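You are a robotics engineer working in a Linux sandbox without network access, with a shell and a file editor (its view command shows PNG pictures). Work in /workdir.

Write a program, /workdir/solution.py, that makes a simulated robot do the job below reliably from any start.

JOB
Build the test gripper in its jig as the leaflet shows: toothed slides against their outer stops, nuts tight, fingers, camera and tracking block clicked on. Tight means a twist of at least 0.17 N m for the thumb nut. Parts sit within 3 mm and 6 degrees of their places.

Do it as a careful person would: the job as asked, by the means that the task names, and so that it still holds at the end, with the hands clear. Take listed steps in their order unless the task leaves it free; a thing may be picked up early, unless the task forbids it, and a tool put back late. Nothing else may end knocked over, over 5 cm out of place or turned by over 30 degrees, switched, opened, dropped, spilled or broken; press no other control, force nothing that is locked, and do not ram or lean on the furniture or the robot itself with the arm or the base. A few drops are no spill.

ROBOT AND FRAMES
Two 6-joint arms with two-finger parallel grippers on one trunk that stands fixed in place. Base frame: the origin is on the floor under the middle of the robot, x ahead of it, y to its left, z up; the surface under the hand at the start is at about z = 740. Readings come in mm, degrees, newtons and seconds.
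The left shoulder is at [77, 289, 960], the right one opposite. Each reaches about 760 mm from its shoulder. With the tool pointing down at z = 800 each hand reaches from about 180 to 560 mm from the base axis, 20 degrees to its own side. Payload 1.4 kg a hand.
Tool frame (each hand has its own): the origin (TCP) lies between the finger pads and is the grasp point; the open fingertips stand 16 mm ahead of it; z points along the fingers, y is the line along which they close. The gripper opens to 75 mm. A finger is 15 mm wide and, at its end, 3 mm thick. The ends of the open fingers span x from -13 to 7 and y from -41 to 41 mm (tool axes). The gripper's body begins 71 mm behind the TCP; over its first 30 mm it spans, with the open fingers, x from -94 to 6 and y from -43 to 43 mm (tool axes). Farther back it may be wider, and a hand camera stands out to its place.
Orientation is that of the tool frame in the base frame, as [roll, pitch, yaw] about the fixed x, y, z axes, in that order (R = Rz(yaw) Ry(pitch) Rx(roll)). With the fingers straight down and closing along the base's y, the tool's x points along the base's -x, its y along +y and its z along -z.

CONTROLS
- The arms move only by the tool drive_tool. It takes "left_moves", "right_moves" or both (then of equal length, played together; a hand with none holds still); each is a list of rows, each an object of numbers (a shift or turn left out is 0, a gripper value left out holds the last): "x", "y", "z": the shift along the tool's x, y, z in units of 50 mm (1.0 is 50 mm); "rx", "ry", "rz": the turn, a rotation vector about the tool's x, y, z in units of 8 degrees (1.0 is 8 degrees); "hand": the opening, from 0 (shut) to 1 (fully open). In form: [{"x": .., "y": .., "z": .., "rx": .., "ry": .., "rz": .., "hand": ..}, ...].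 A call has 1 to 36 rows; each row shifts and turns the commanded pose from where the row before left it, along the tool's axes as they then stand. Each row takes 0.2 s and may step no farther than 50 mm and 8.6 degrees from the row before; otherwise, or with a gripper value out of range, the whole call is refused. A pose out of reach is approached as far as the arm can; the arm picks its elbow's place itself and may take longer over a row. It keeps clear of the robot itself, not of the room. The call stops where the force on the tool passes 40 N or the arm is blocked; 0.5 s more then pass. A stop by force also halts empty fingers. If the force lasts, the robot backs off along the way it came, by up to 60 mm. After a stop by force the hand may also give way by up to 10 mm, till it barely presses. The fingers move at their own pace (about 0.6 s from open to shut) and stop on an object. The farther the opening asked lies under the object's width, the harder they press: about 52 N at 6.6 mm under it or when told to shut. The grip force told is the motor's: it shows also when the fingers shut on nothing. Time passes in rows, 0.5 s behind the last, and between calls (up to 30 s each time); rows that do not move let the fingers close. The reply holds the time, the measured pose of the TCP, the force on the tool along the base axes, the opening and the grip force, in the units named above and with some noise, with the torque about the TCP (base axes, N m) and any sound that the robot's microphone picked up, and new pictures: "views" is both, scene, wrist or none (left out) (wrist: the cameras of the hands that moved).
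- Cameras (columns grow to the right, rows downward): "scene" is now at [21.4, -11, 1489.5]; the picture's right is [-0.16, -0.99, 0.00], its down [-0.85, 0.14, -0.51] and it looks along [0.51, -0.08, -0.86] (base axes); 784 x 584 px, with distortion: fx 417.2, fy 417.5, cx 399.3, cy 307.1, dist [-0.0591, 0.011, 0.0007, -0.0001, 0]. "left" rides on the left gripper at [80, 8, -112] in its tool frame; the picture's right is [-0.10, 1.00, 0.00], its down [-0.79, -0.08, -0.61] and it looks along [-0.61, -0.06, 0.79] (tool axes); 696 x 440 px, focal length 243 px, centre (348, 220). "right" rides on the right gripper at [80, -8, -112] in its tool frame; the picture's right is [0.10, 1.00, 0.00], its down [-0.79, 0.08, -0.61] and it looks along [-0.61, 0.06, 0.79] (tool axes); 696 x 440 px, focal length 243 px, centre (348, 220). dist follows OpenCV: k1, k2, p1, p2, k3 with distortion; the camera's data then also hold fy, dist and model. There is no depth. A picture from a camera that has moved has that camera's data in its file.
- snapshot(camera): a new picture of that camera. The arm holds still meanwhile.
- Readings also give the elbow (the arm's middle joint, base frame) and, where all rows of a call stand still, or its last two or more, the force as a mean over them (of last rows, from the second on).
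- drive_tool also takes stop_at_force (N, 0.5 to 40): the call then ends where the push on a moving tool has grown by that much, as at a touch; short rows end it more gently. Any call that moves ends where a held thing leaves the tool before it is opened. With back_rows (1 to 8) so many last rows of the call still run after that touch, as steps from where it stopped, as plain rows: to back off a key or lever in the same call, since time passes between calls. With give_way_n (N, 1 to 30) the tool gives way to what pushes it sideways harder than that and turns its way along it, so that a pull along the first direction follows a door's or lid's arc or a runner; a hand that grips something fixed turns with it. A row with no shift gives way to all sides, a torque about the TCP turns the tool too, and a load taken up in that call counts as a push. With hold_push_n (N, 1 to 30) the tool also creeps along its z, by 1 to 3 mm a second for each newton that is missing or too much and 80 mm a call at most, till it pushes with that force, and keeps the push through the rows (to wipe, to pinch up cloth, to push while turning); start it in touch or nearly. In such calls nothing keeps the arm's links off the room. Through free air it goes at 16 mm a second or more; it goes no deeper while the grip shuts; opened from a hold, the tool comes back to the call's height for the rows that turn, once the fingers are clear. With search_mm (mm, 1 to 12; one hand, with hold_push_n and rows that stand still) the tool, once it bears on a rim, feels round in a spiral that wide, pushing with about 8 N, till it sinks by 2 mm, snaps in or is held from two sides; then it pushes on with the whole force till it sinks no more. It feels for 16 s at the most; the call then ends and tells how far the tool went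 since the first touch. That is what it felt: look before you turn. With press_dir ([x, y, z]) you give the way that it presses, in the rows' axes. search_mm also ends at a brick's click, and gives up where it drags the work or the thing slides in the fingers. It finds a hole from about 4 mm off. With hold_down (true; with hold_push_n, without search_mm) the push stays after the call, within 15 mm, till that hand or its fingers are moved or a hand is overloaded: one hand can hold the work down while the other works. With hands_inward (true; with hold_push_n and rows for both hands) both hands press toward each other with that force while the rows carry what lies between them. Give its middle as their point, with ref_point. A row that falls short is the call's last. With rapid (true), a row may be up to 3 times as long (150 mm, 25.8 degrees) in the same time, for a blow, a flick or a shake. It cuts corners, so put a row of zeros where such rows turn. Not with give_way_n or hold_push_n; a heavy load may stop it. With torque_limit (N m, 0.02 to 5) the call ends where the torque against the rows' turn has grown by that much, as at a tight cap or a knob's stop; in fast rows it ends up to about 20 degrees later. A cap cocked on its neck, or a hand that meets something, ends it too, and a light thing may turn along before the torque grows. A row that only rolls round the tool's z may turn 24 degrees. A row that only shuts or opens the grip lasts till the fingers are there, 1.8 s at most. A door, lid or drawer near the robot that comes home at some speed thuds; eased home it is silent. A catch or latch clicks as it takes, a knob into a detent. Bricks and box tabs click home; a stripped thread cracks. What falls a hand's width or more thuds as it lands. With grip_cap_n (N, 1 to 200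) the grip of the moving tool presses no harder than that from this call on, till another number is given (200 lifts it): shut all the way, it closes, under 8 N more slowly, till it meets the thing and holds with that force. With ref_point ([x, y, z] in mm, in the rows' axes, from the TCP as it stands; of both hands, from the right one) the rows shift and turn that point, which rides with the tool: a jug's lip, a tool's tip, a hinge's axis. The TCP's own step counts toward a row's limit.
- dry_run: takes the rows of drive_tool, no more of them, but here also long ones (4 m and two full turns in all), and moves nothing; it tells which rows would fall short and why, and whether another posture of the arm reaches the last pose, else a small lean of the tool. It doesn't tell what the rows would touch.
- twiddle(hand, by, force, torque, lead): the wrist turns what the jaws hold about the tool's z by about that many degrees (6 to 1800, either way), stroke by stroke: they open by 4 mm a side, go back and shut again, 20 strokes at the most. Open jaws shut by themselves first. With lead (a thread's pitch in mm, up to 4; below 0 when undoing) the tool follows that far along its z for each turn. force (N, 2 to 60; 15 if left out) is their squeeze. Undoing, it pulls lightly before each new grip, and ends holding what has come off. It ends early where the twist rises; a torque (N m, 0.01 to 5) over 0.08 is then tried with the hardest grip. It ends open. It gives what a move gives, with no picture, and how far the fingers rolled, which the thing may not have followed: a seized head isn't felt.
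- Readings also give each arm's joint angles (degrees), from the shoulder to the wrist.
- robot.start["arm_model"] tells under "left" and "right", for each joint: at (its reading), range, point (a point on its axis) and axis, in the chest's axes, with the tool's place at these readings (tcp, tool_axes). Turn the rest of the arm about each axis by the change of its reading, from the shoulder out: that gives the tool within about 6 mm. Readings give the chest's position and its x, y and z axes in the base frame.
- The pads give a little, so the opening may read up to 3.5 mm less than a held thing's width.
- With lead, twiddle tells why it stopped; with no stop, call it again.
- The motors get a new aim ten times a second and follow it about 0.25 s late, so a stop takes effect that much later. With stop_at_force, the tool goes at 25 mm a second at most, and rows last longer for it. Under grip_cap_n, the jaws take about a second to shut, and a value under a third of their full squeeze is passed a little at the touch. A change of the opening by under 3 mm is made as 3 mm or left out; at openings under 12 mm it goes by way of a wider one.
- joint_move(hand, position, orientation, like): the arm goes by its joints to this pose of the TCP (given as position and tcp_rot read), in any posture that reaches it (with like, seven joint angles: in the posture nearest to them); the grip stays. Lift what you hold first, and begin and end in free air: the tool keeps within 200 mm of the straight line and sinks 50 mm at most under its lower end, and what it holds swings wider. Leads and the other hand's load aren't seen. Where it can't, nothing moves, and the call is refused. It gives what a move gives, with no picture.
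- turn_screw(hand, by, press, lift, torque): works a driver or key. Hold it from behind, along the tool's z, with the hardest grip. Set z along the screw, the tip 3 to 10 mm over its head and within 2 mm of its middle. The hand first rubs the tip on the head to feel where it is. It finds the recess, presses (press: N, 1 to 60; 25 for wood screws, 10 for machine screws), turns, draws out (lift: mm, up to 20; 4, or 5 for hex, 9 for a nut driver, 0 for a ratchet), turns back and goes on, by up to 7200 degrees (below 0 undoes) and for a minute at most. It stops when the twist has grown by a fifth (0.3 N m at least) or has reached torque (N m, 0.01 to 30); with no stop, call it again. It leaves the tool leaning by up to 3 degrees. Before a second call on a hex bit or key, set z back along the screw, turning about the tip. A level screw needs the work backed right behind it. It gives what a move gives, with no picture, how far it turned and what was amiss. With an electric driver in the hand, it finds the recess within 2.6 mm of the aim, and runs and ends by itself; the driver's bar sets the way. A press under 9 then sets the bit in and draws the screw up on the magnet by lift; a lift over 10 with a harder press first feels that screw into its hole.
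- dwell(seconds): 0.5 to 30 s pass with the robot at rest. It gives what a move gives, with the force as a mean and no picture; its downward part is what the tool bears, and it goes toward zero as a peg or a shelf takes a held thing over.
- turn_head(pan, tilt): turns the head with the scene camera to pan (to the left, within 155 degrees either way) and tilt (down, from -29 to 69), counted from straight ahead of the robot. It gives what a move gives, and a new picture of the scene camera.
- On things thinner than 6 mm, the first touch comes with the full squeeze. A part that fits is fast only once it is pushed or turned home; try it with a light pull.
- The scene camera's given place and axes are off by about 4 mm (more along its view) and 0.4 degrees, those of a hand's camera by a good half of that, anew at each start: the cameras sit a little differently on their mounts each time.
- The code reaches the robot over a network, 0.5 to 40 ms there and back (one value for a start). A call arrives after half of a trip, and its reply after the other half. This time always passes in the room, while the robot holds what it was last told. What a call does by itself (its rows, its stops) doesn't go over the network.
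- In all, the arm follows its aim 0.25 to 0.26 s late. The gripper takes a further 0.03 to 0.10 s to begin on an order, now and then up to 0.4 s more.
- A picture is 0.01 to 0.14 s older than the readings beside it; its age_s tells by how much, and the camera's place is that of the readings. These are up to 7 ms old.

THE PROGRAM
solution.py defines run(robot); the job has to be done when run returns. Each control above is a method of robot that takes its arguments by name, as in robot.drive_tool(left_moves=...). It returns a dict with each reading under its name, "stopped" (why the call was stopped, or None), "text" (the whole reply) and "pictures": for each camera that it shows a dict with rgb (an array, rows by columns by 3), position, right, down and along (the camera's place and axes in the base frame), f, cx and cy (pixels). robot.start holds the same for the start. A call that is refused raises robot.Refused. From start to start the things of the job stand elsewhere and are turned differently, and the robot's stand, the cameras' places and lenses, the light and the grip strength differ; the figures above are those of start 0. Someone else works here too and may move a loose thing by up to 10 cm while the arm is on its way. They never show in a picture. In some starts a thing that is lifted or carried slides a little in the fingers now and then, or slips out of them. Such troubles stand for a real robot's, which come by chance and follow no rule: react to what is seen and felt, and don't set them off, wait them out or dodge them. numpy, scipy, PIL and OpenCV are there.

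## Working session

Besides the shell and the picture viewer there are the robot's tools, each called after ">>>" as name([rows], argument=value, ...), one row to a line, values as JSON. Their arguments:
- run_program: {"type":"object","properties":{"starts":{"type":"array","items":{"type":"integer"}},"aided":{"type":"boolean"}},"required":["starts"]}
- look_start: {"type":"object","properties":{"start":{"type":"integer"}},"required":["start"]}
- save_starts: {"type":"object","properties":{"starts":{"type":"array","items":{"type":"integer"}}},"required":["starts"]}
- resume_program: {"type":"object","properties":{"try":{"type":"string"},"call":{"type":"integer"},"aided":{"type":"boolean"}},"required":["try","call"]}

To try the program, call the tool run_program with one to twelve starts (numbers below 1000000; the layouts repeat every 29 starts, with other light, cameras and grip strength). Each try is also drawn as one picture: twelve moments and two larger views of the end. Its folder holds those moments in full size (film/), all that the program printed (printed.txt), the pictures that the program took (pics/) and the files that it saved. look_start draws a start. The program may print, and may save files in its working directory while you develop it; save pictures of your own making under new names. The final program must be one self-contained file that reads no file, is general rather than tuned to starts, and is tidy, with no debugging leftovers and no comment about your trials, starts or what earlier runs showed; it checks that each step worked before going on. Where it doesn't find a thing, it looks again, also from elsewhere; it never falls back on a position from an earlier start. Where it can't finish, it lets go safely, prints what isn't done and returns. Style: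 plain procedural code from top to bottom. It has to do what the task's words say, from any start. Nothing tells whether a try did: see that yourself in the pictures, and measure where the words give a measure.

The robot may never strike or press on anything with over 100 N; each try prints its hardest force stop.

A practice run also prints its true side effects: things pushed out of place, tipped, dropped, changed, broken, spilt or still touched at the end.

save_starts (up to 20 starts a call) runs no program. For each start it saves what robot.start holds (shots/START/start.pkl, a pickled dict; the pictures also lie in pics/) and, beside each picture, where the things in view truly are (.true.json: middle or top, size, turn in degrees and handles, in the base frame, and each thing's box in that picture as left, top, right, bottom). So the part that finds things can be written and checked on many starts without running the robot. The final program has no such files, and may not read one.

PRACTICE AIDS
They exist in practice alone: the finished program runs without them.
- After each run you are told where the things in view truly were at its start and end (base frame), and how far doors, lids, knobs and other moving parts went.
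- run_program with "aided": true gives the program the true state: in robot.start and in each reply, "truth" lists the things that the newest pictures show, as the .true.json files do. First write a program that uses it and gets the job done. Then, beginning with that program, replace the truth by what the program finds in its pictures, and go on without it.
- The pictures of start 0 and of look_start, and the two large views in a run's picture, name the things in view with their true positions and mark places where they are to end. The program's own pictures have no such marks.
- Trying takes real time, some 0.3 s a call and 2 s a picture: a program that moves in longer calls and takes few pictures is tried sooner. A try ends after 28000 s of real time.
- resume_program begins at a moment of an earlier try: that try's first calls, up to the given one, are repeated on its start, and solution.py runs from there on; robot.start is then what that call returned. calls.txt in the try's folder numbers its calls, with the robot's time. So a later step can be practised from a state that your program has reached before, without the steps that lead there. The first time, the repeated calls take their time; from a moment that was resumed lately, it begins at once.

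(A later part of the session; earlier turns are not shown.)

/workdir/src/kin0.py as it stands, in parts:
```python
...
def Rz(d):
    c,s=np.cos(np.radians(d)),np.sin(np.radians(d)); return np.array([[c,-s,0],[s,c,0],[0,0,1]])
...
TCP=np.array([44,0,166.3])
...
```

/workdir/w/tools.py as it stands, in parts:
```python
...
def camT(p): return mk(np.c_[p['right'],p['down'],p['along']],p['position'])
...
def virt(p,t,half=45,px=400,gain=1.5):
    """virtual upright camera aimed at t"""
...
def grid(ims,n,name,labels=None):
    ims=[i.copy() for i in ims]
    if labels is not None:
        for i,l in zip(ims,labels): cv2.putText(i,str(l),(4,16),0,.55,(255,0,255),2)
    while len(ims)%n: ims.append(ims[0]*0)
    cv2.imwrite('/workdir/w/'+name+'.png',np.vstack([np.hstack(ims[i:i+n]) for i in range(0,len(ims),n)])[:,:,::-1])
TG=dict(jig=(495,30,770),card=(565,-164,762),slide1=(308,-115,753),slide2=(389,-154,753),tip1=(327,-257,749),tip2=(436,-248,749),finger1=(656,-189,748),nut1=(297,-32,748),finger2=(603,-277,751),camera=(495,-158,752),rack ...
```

View /workdir/w/a.png

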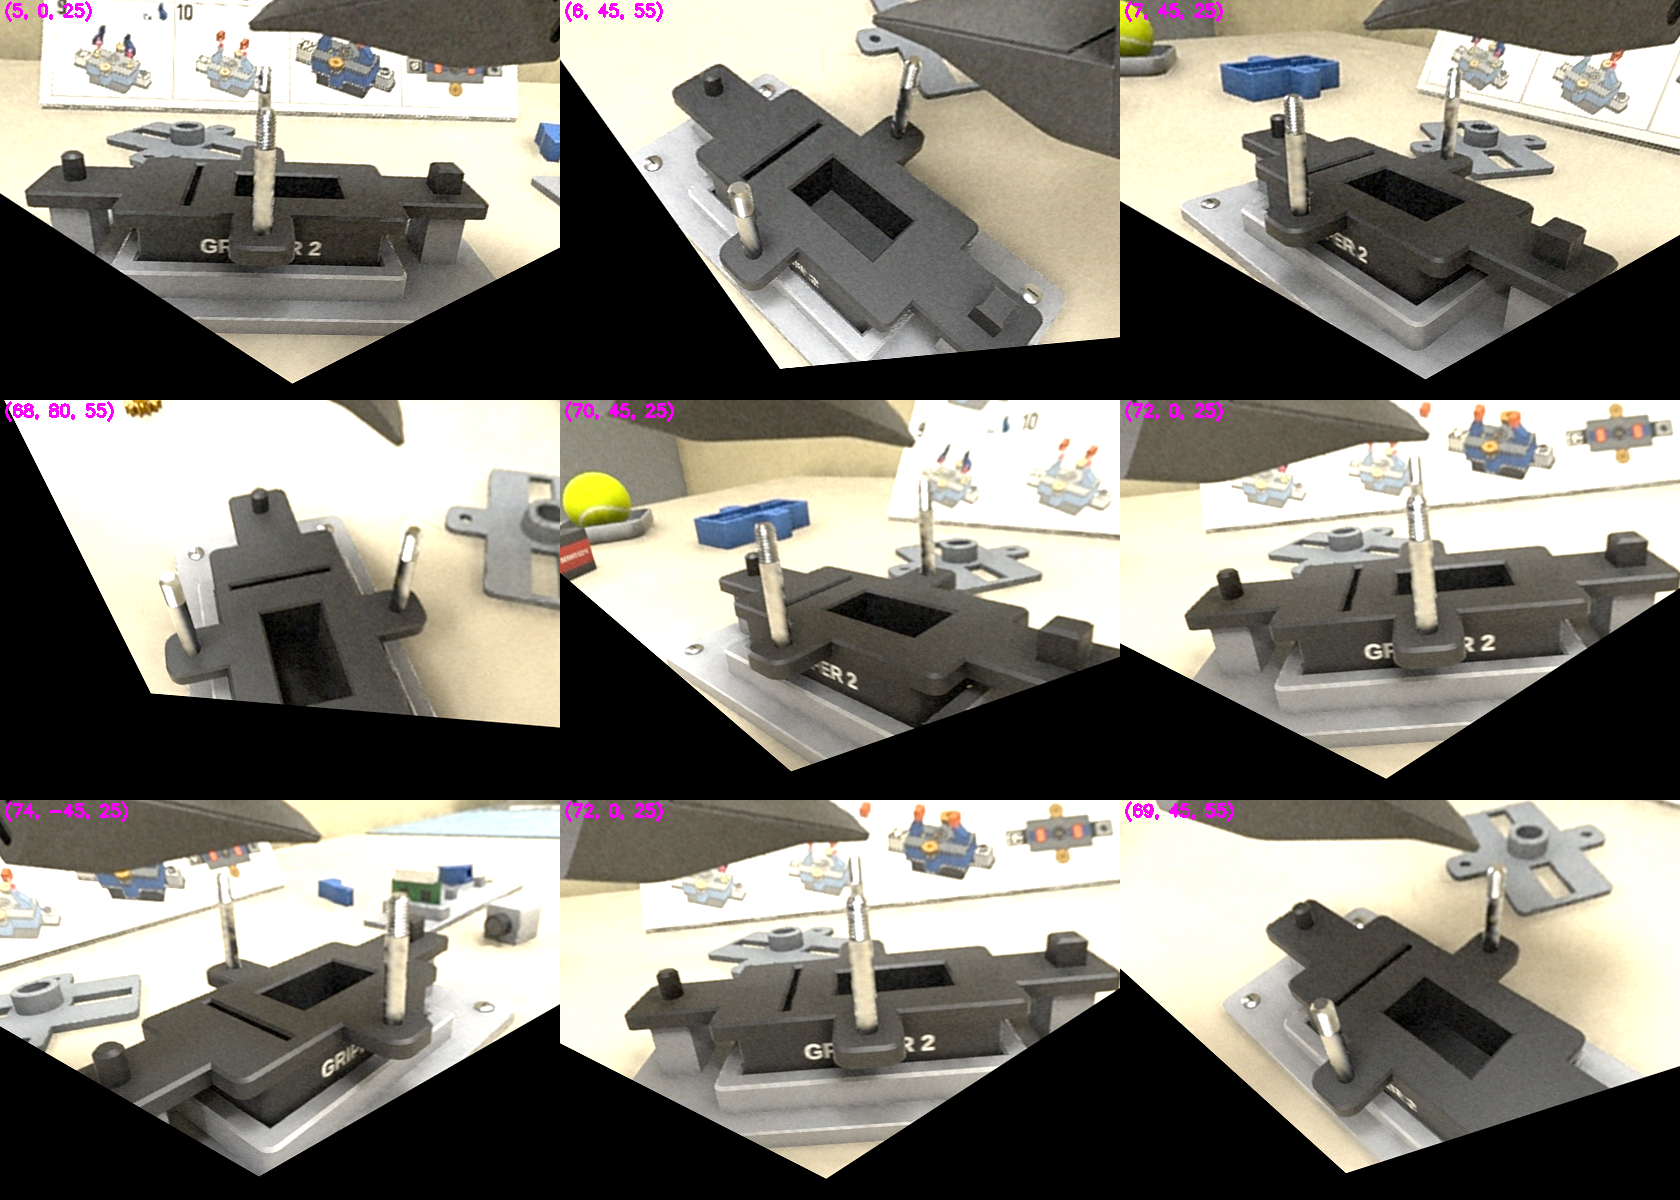

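View /workdir/w/b.png

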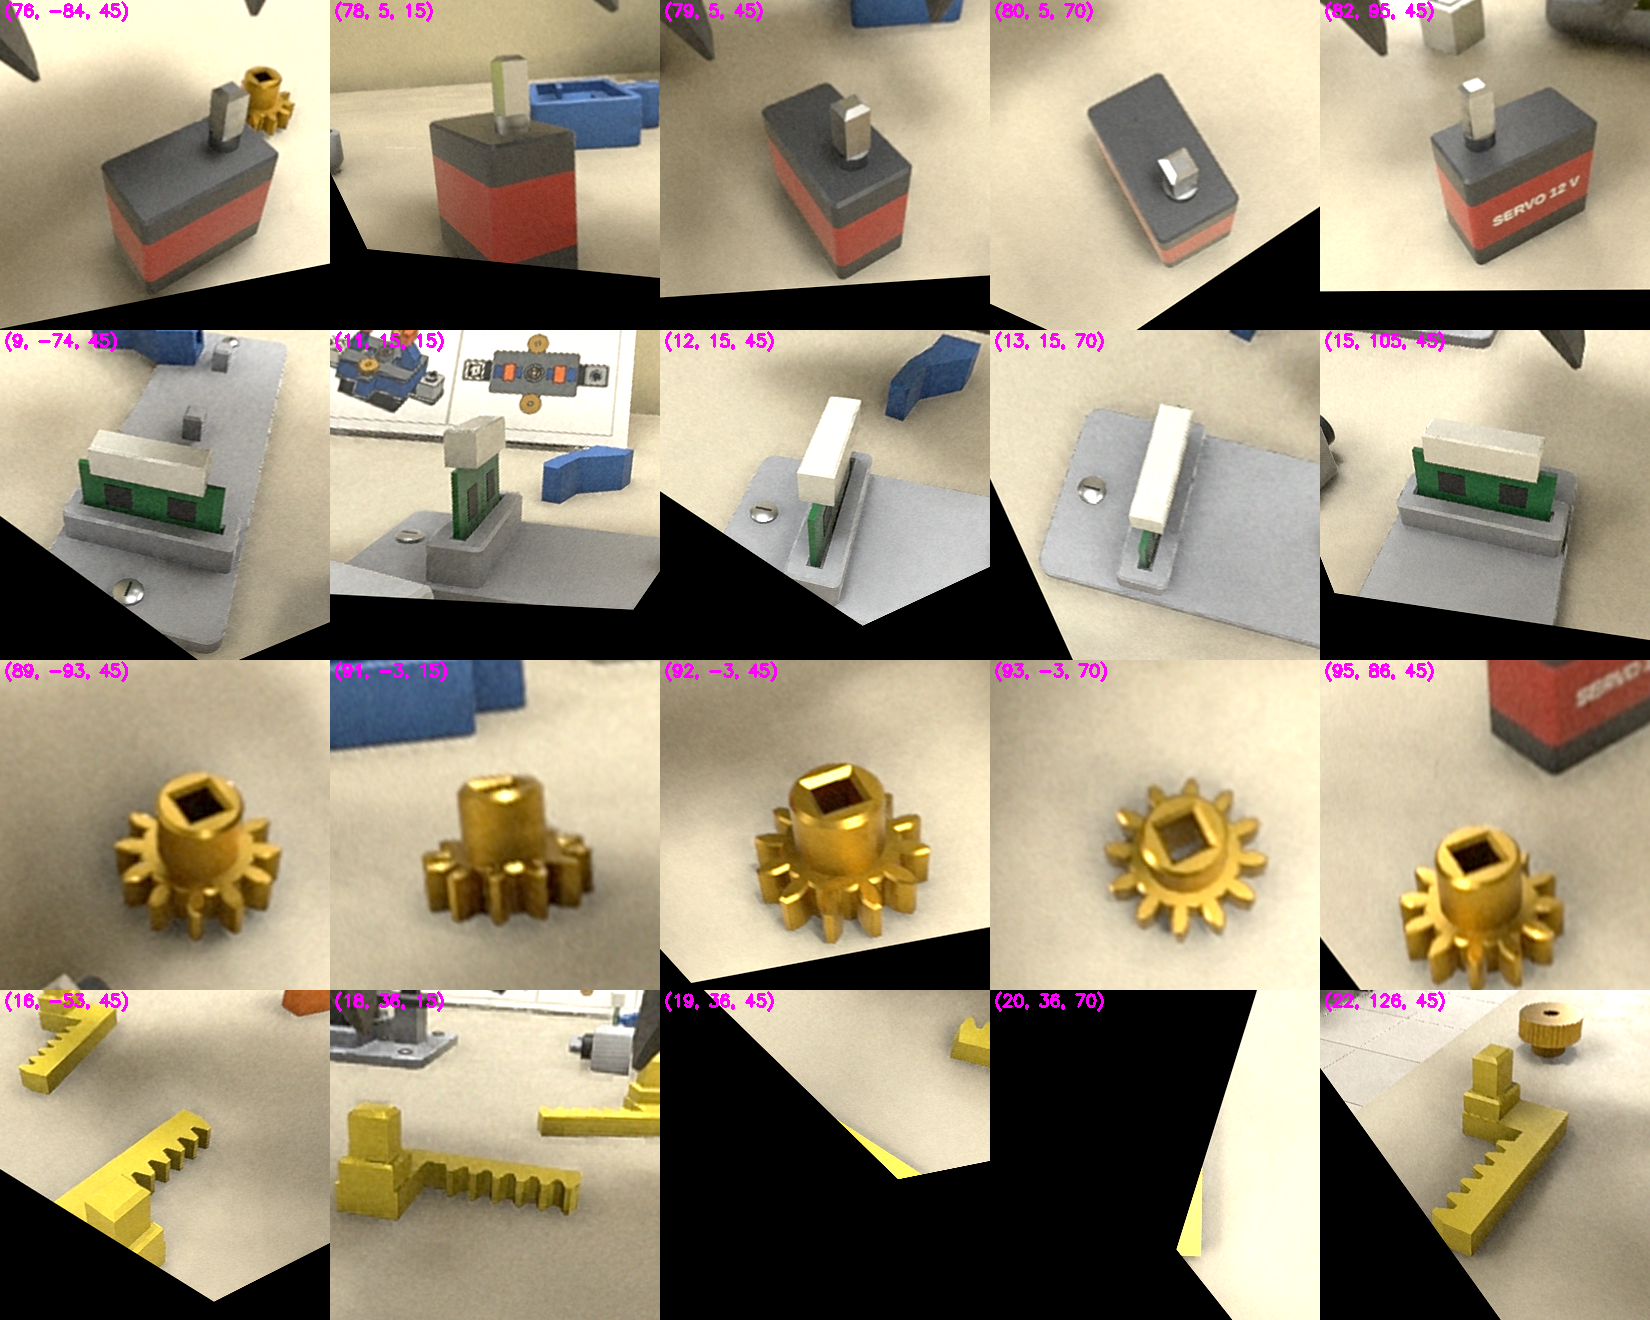

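```bash
cd /workdir/w; cat >> tools.py <<'E'
def show(L,names,half,name,n=5,px=330,gain=1.7):
    J=[]
    for t in names:
        K=[(i,e) for i,e in enumerate(L) if e.get('tg')==t]
        J+=[K[int(round(k))] for k in np.linspace(0,len(K)-1,n)]
    grid([virt(e['pic'],TG[e['tg']],half[e['tg']],px,gain) for i,e in J],n,name,[(i,int(e['az']),e['el']) for i,e in J])
E
python3 - <<'E'
from tools import *
L=pickle.load(open('../runs/007_start1/log.pkl','rb'))
show(L,['deck','cover','finger1','finger2'],dict(deck=65,cover=65,finger1=38,finger2=45),'a',gain=1.5)
show(L,['camera','block','tip2','nut1'],dict(camera=32,block=30,tip2=28,nut1=30),'b',gain=1.4,px=300)
E
grep -n "^right" ../runs/007_start1/printed.txt | awk '{print}' | sed 's/  */ /g' | cut -c1-170 | sed -n 16,28p
```

```text
24:right t 66.8 cmd [ 594.9 -134.4 796.2] err [-0. -2. 3.6] [ 0.3 -0.1 -0.4] F [-4.1, -0.7, 0.9] dq [-0.26 -0.67 0.59 -0.2 -0.16 0.28] None
25:right t 70.5 cmd [ 614.7 -113.7 790.8] err [-0.4 1.6 3.9] [0.2 0.3 0.1] F [-5.2, -0.5, 1.3] dq [ 0.09 -0.17 -0.69 1.04 -0.22 0.18] None
26:right t 77.3 cmd [ 354. -153.8 816. ] err [-0.4 0.5 2.4] [ 0.4 -0.1 -0. ] F [-0.5, 0.4, 1.8] dq [ 0.11 -0.84 0.11 0.65 -0.04 0.36] None
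27:right t 81.5 cmd [ 348.2 -124.2 788.2] err [0.4 1.4 3.3] [ 0.4 -0.3 -0.2] F [0.2, 0.3, 2.0] dq [ 0.18 -0.7 -0.11 0.58 0.14 0.42] None
28:right t 84.8 cmd [ 280.1 -123.8 780.8] err [43.9 9.3 8.7] [ 10.1 4. -33.4] F [-0.2, 0.1, 2.4] dq [ 0.95 2.12 -12.51 15.26 17.84 32.38] None
29:right t 88.6 cmd [321.6 -50.2 801.4] err [ 77.9 -31.1 14.5] [ 10.1 3.6 -33.1] F [-0.5, -1.3, 2.1] dq [ -8.37 2.93 6.8 -30.17 9.62 32.26] None
30:right t 91.9 cmd [348.2 -51.8 803.1] err [ 71.8 -45.7 10.6] [ 9.9 3.7 -33.4] F [1.3, -1.2, 0.3] dq [-12.04 -1.38 10.17 -26.58 0.31 29.95] None
31:right t 96.1 cmd [318.1 -74.9 788.1] err [ 63.8 -23.5 10.9] [ 10.1 3.8 -33.2] F [0.1, -0.3, 0.5] dq [ -7.71 1.94 6. -27.56 7.47 32.79] None
32:right t 100.5 cmd [296.1 -56.2 800.3] err [ 78. -14.9 17. ] [ 10.2 4. -33.2] F [-1.5, -1.5, 2.1] dq [ -1.34 6.53 -1.76 -24.2 18.6 32.87] None
33:right t 108.3 cmd [ 451.3 -179.1 800. ] err [-15.8 -85.4 4.6] [ 9.8 4.2 -33. ] F [-0.5, -0.1, -0.3] dq [-8.51 -4.98 -3.88 27.52 4.68 31.79] None
34:right t 112.3 cmd [ 429.5 -162.9 788. ] err [ -2.2 -72.9 10.1] [ 10.1 4. -32.8] F [-1.1, -1.2, 1.3] dq [-11.68 -2.13 -6.71 24.28 -0.63 28.51] None
35:right t 116.2 cmd [ 360.8 -158.1 781.6] err [ 10.1 -35.5 19.2] [ 10. 4. -32.8] F [0.8, -0.1, 0.6] dq [-2.53 -7.24 -1.79 12.77 14.73 28.9 ] None
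36:right t 120.3 cmd [ 435.4 -116.6 809.4] err [ 19.7 -88.7 14.7] [ 9.7 4.2 -32.8] F [-0.3, 0.2, 1.3] dq [-11.47 -1.37 15.8 -28.85 11.86 27.37] None
```

View /workdir/w/a.png

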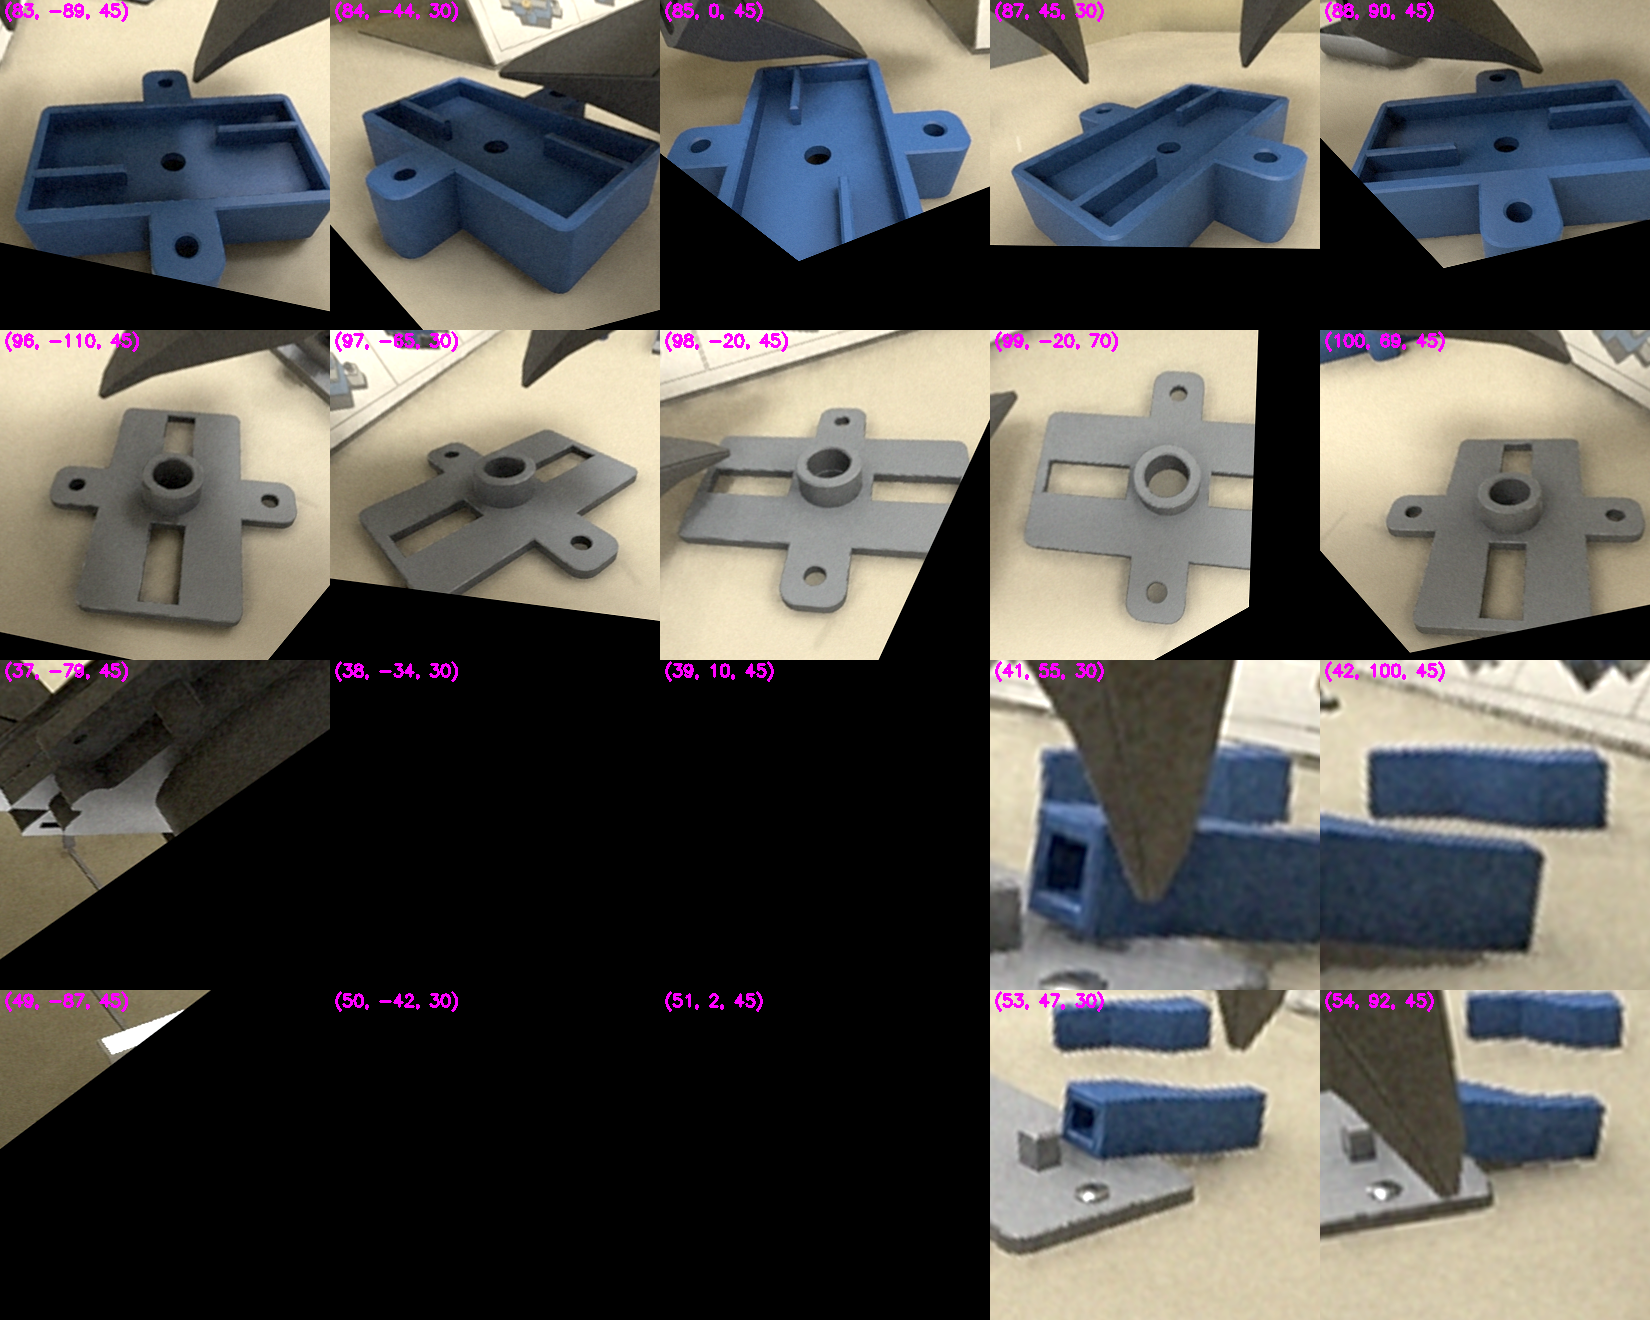

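View /workdir/w/b.png

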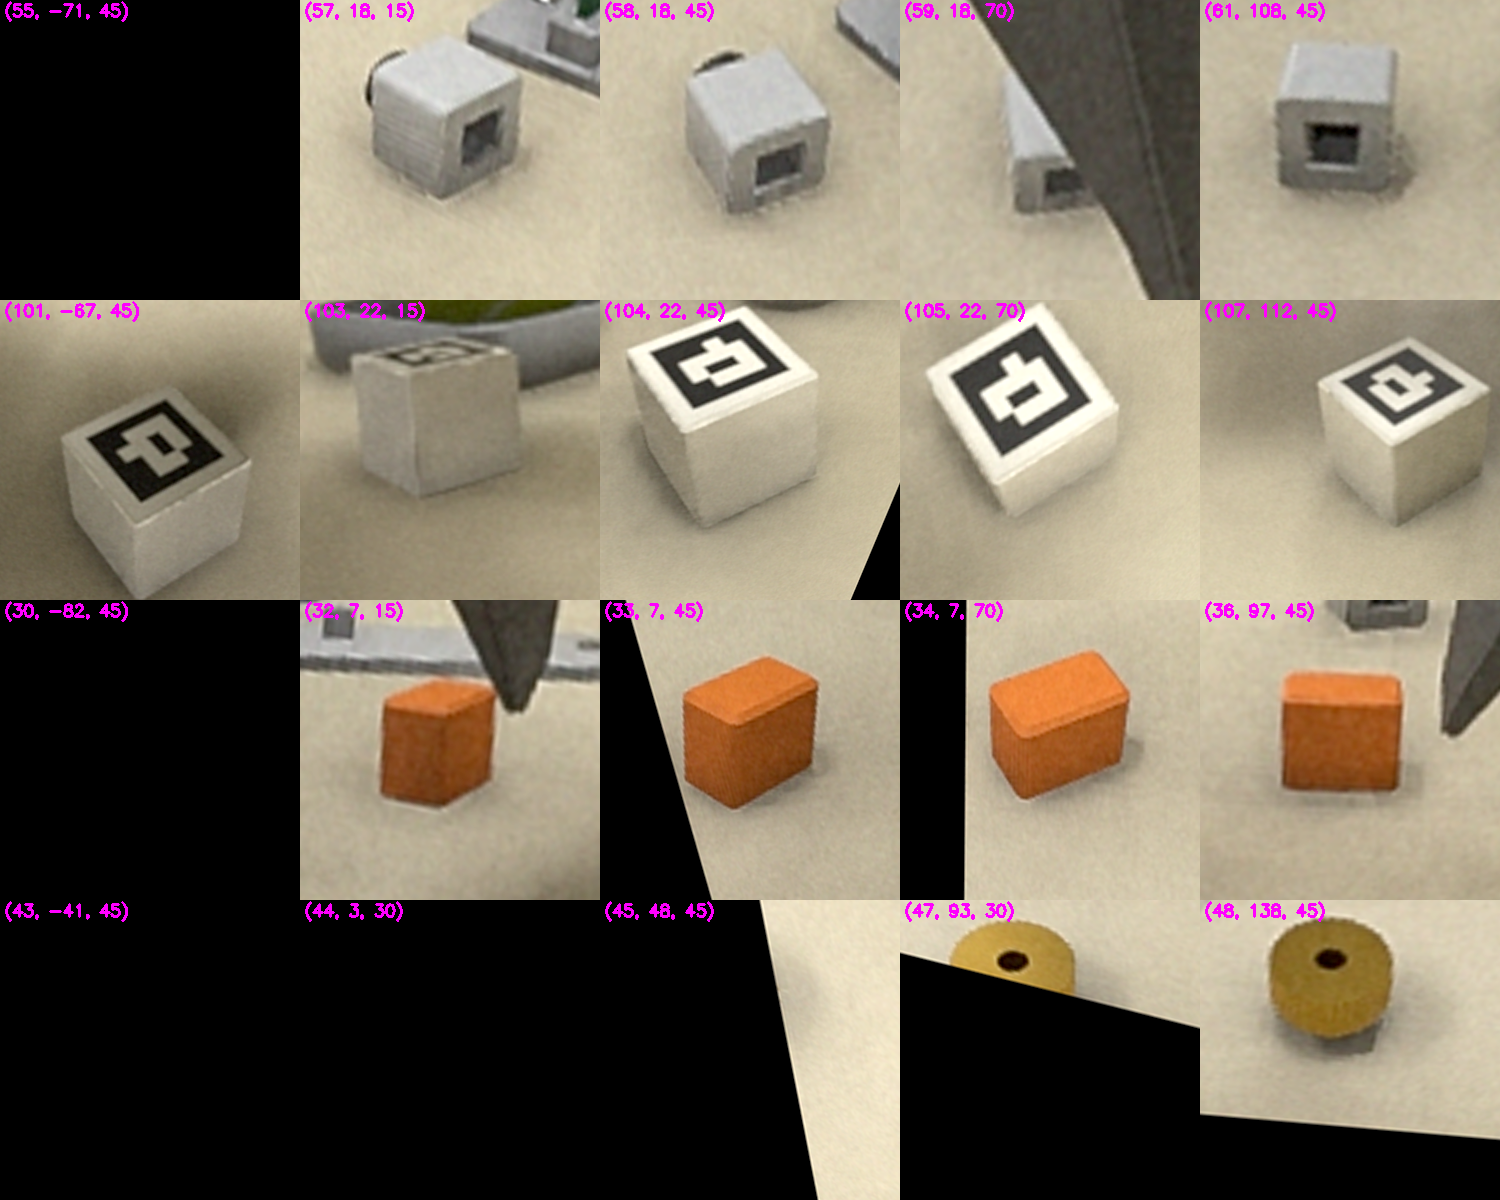

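```bash
cd /workdir
cd w; cat >> tools.py <<'E'
def rect(p,c,yaw,z,half,s=5,gain=1.5,gridmm=10):
    w,h=int(half[0]*2*s),int(half[1]*2*s)
    T=camT(p); R=Rz(yaw); K=np.array([[p['f'],0,p['cx']],[0,p['f'],p['cy']],[0,0,1]])
    o=np.array([c[0],c[1],z])+R@[-half[0],half[1],0]
    H=K@T[:3,:3].T@np.c_[R[:,0]/s,-R[:,1]/s,o-T[:3,3]]
    im=cv2.warpPerspective(p['rgb'],H,(w,h),flags=cv2.INTER_CUBIC|cv2.WARP_INVERSE_MAP)
    im=(255*np.clip(im/255*gain,0,1)**.8).astype('uint8')
    if gridmm:
      for x in range(-200,201,gridmm):
        for y in range(-200,201,gridmm):
            cv2.circle(im,(int((x+half[0])*s),int((half[1]-y)*s)),2 if (x%50==0 and y%50==0) else 1,(255,0,0),-1)
    return im
E
python3 - <<'E'
from tools import *
L=pickle.load(open('../runs/007_start1/log.pkl','rb'))
grid([rect(L[i]['pic'],(495,30),-90,772,(100,60),4,2) for i in(4,6,71,69)],2,'a',(4,6,71,69))
E
```

```text
(no output)
```

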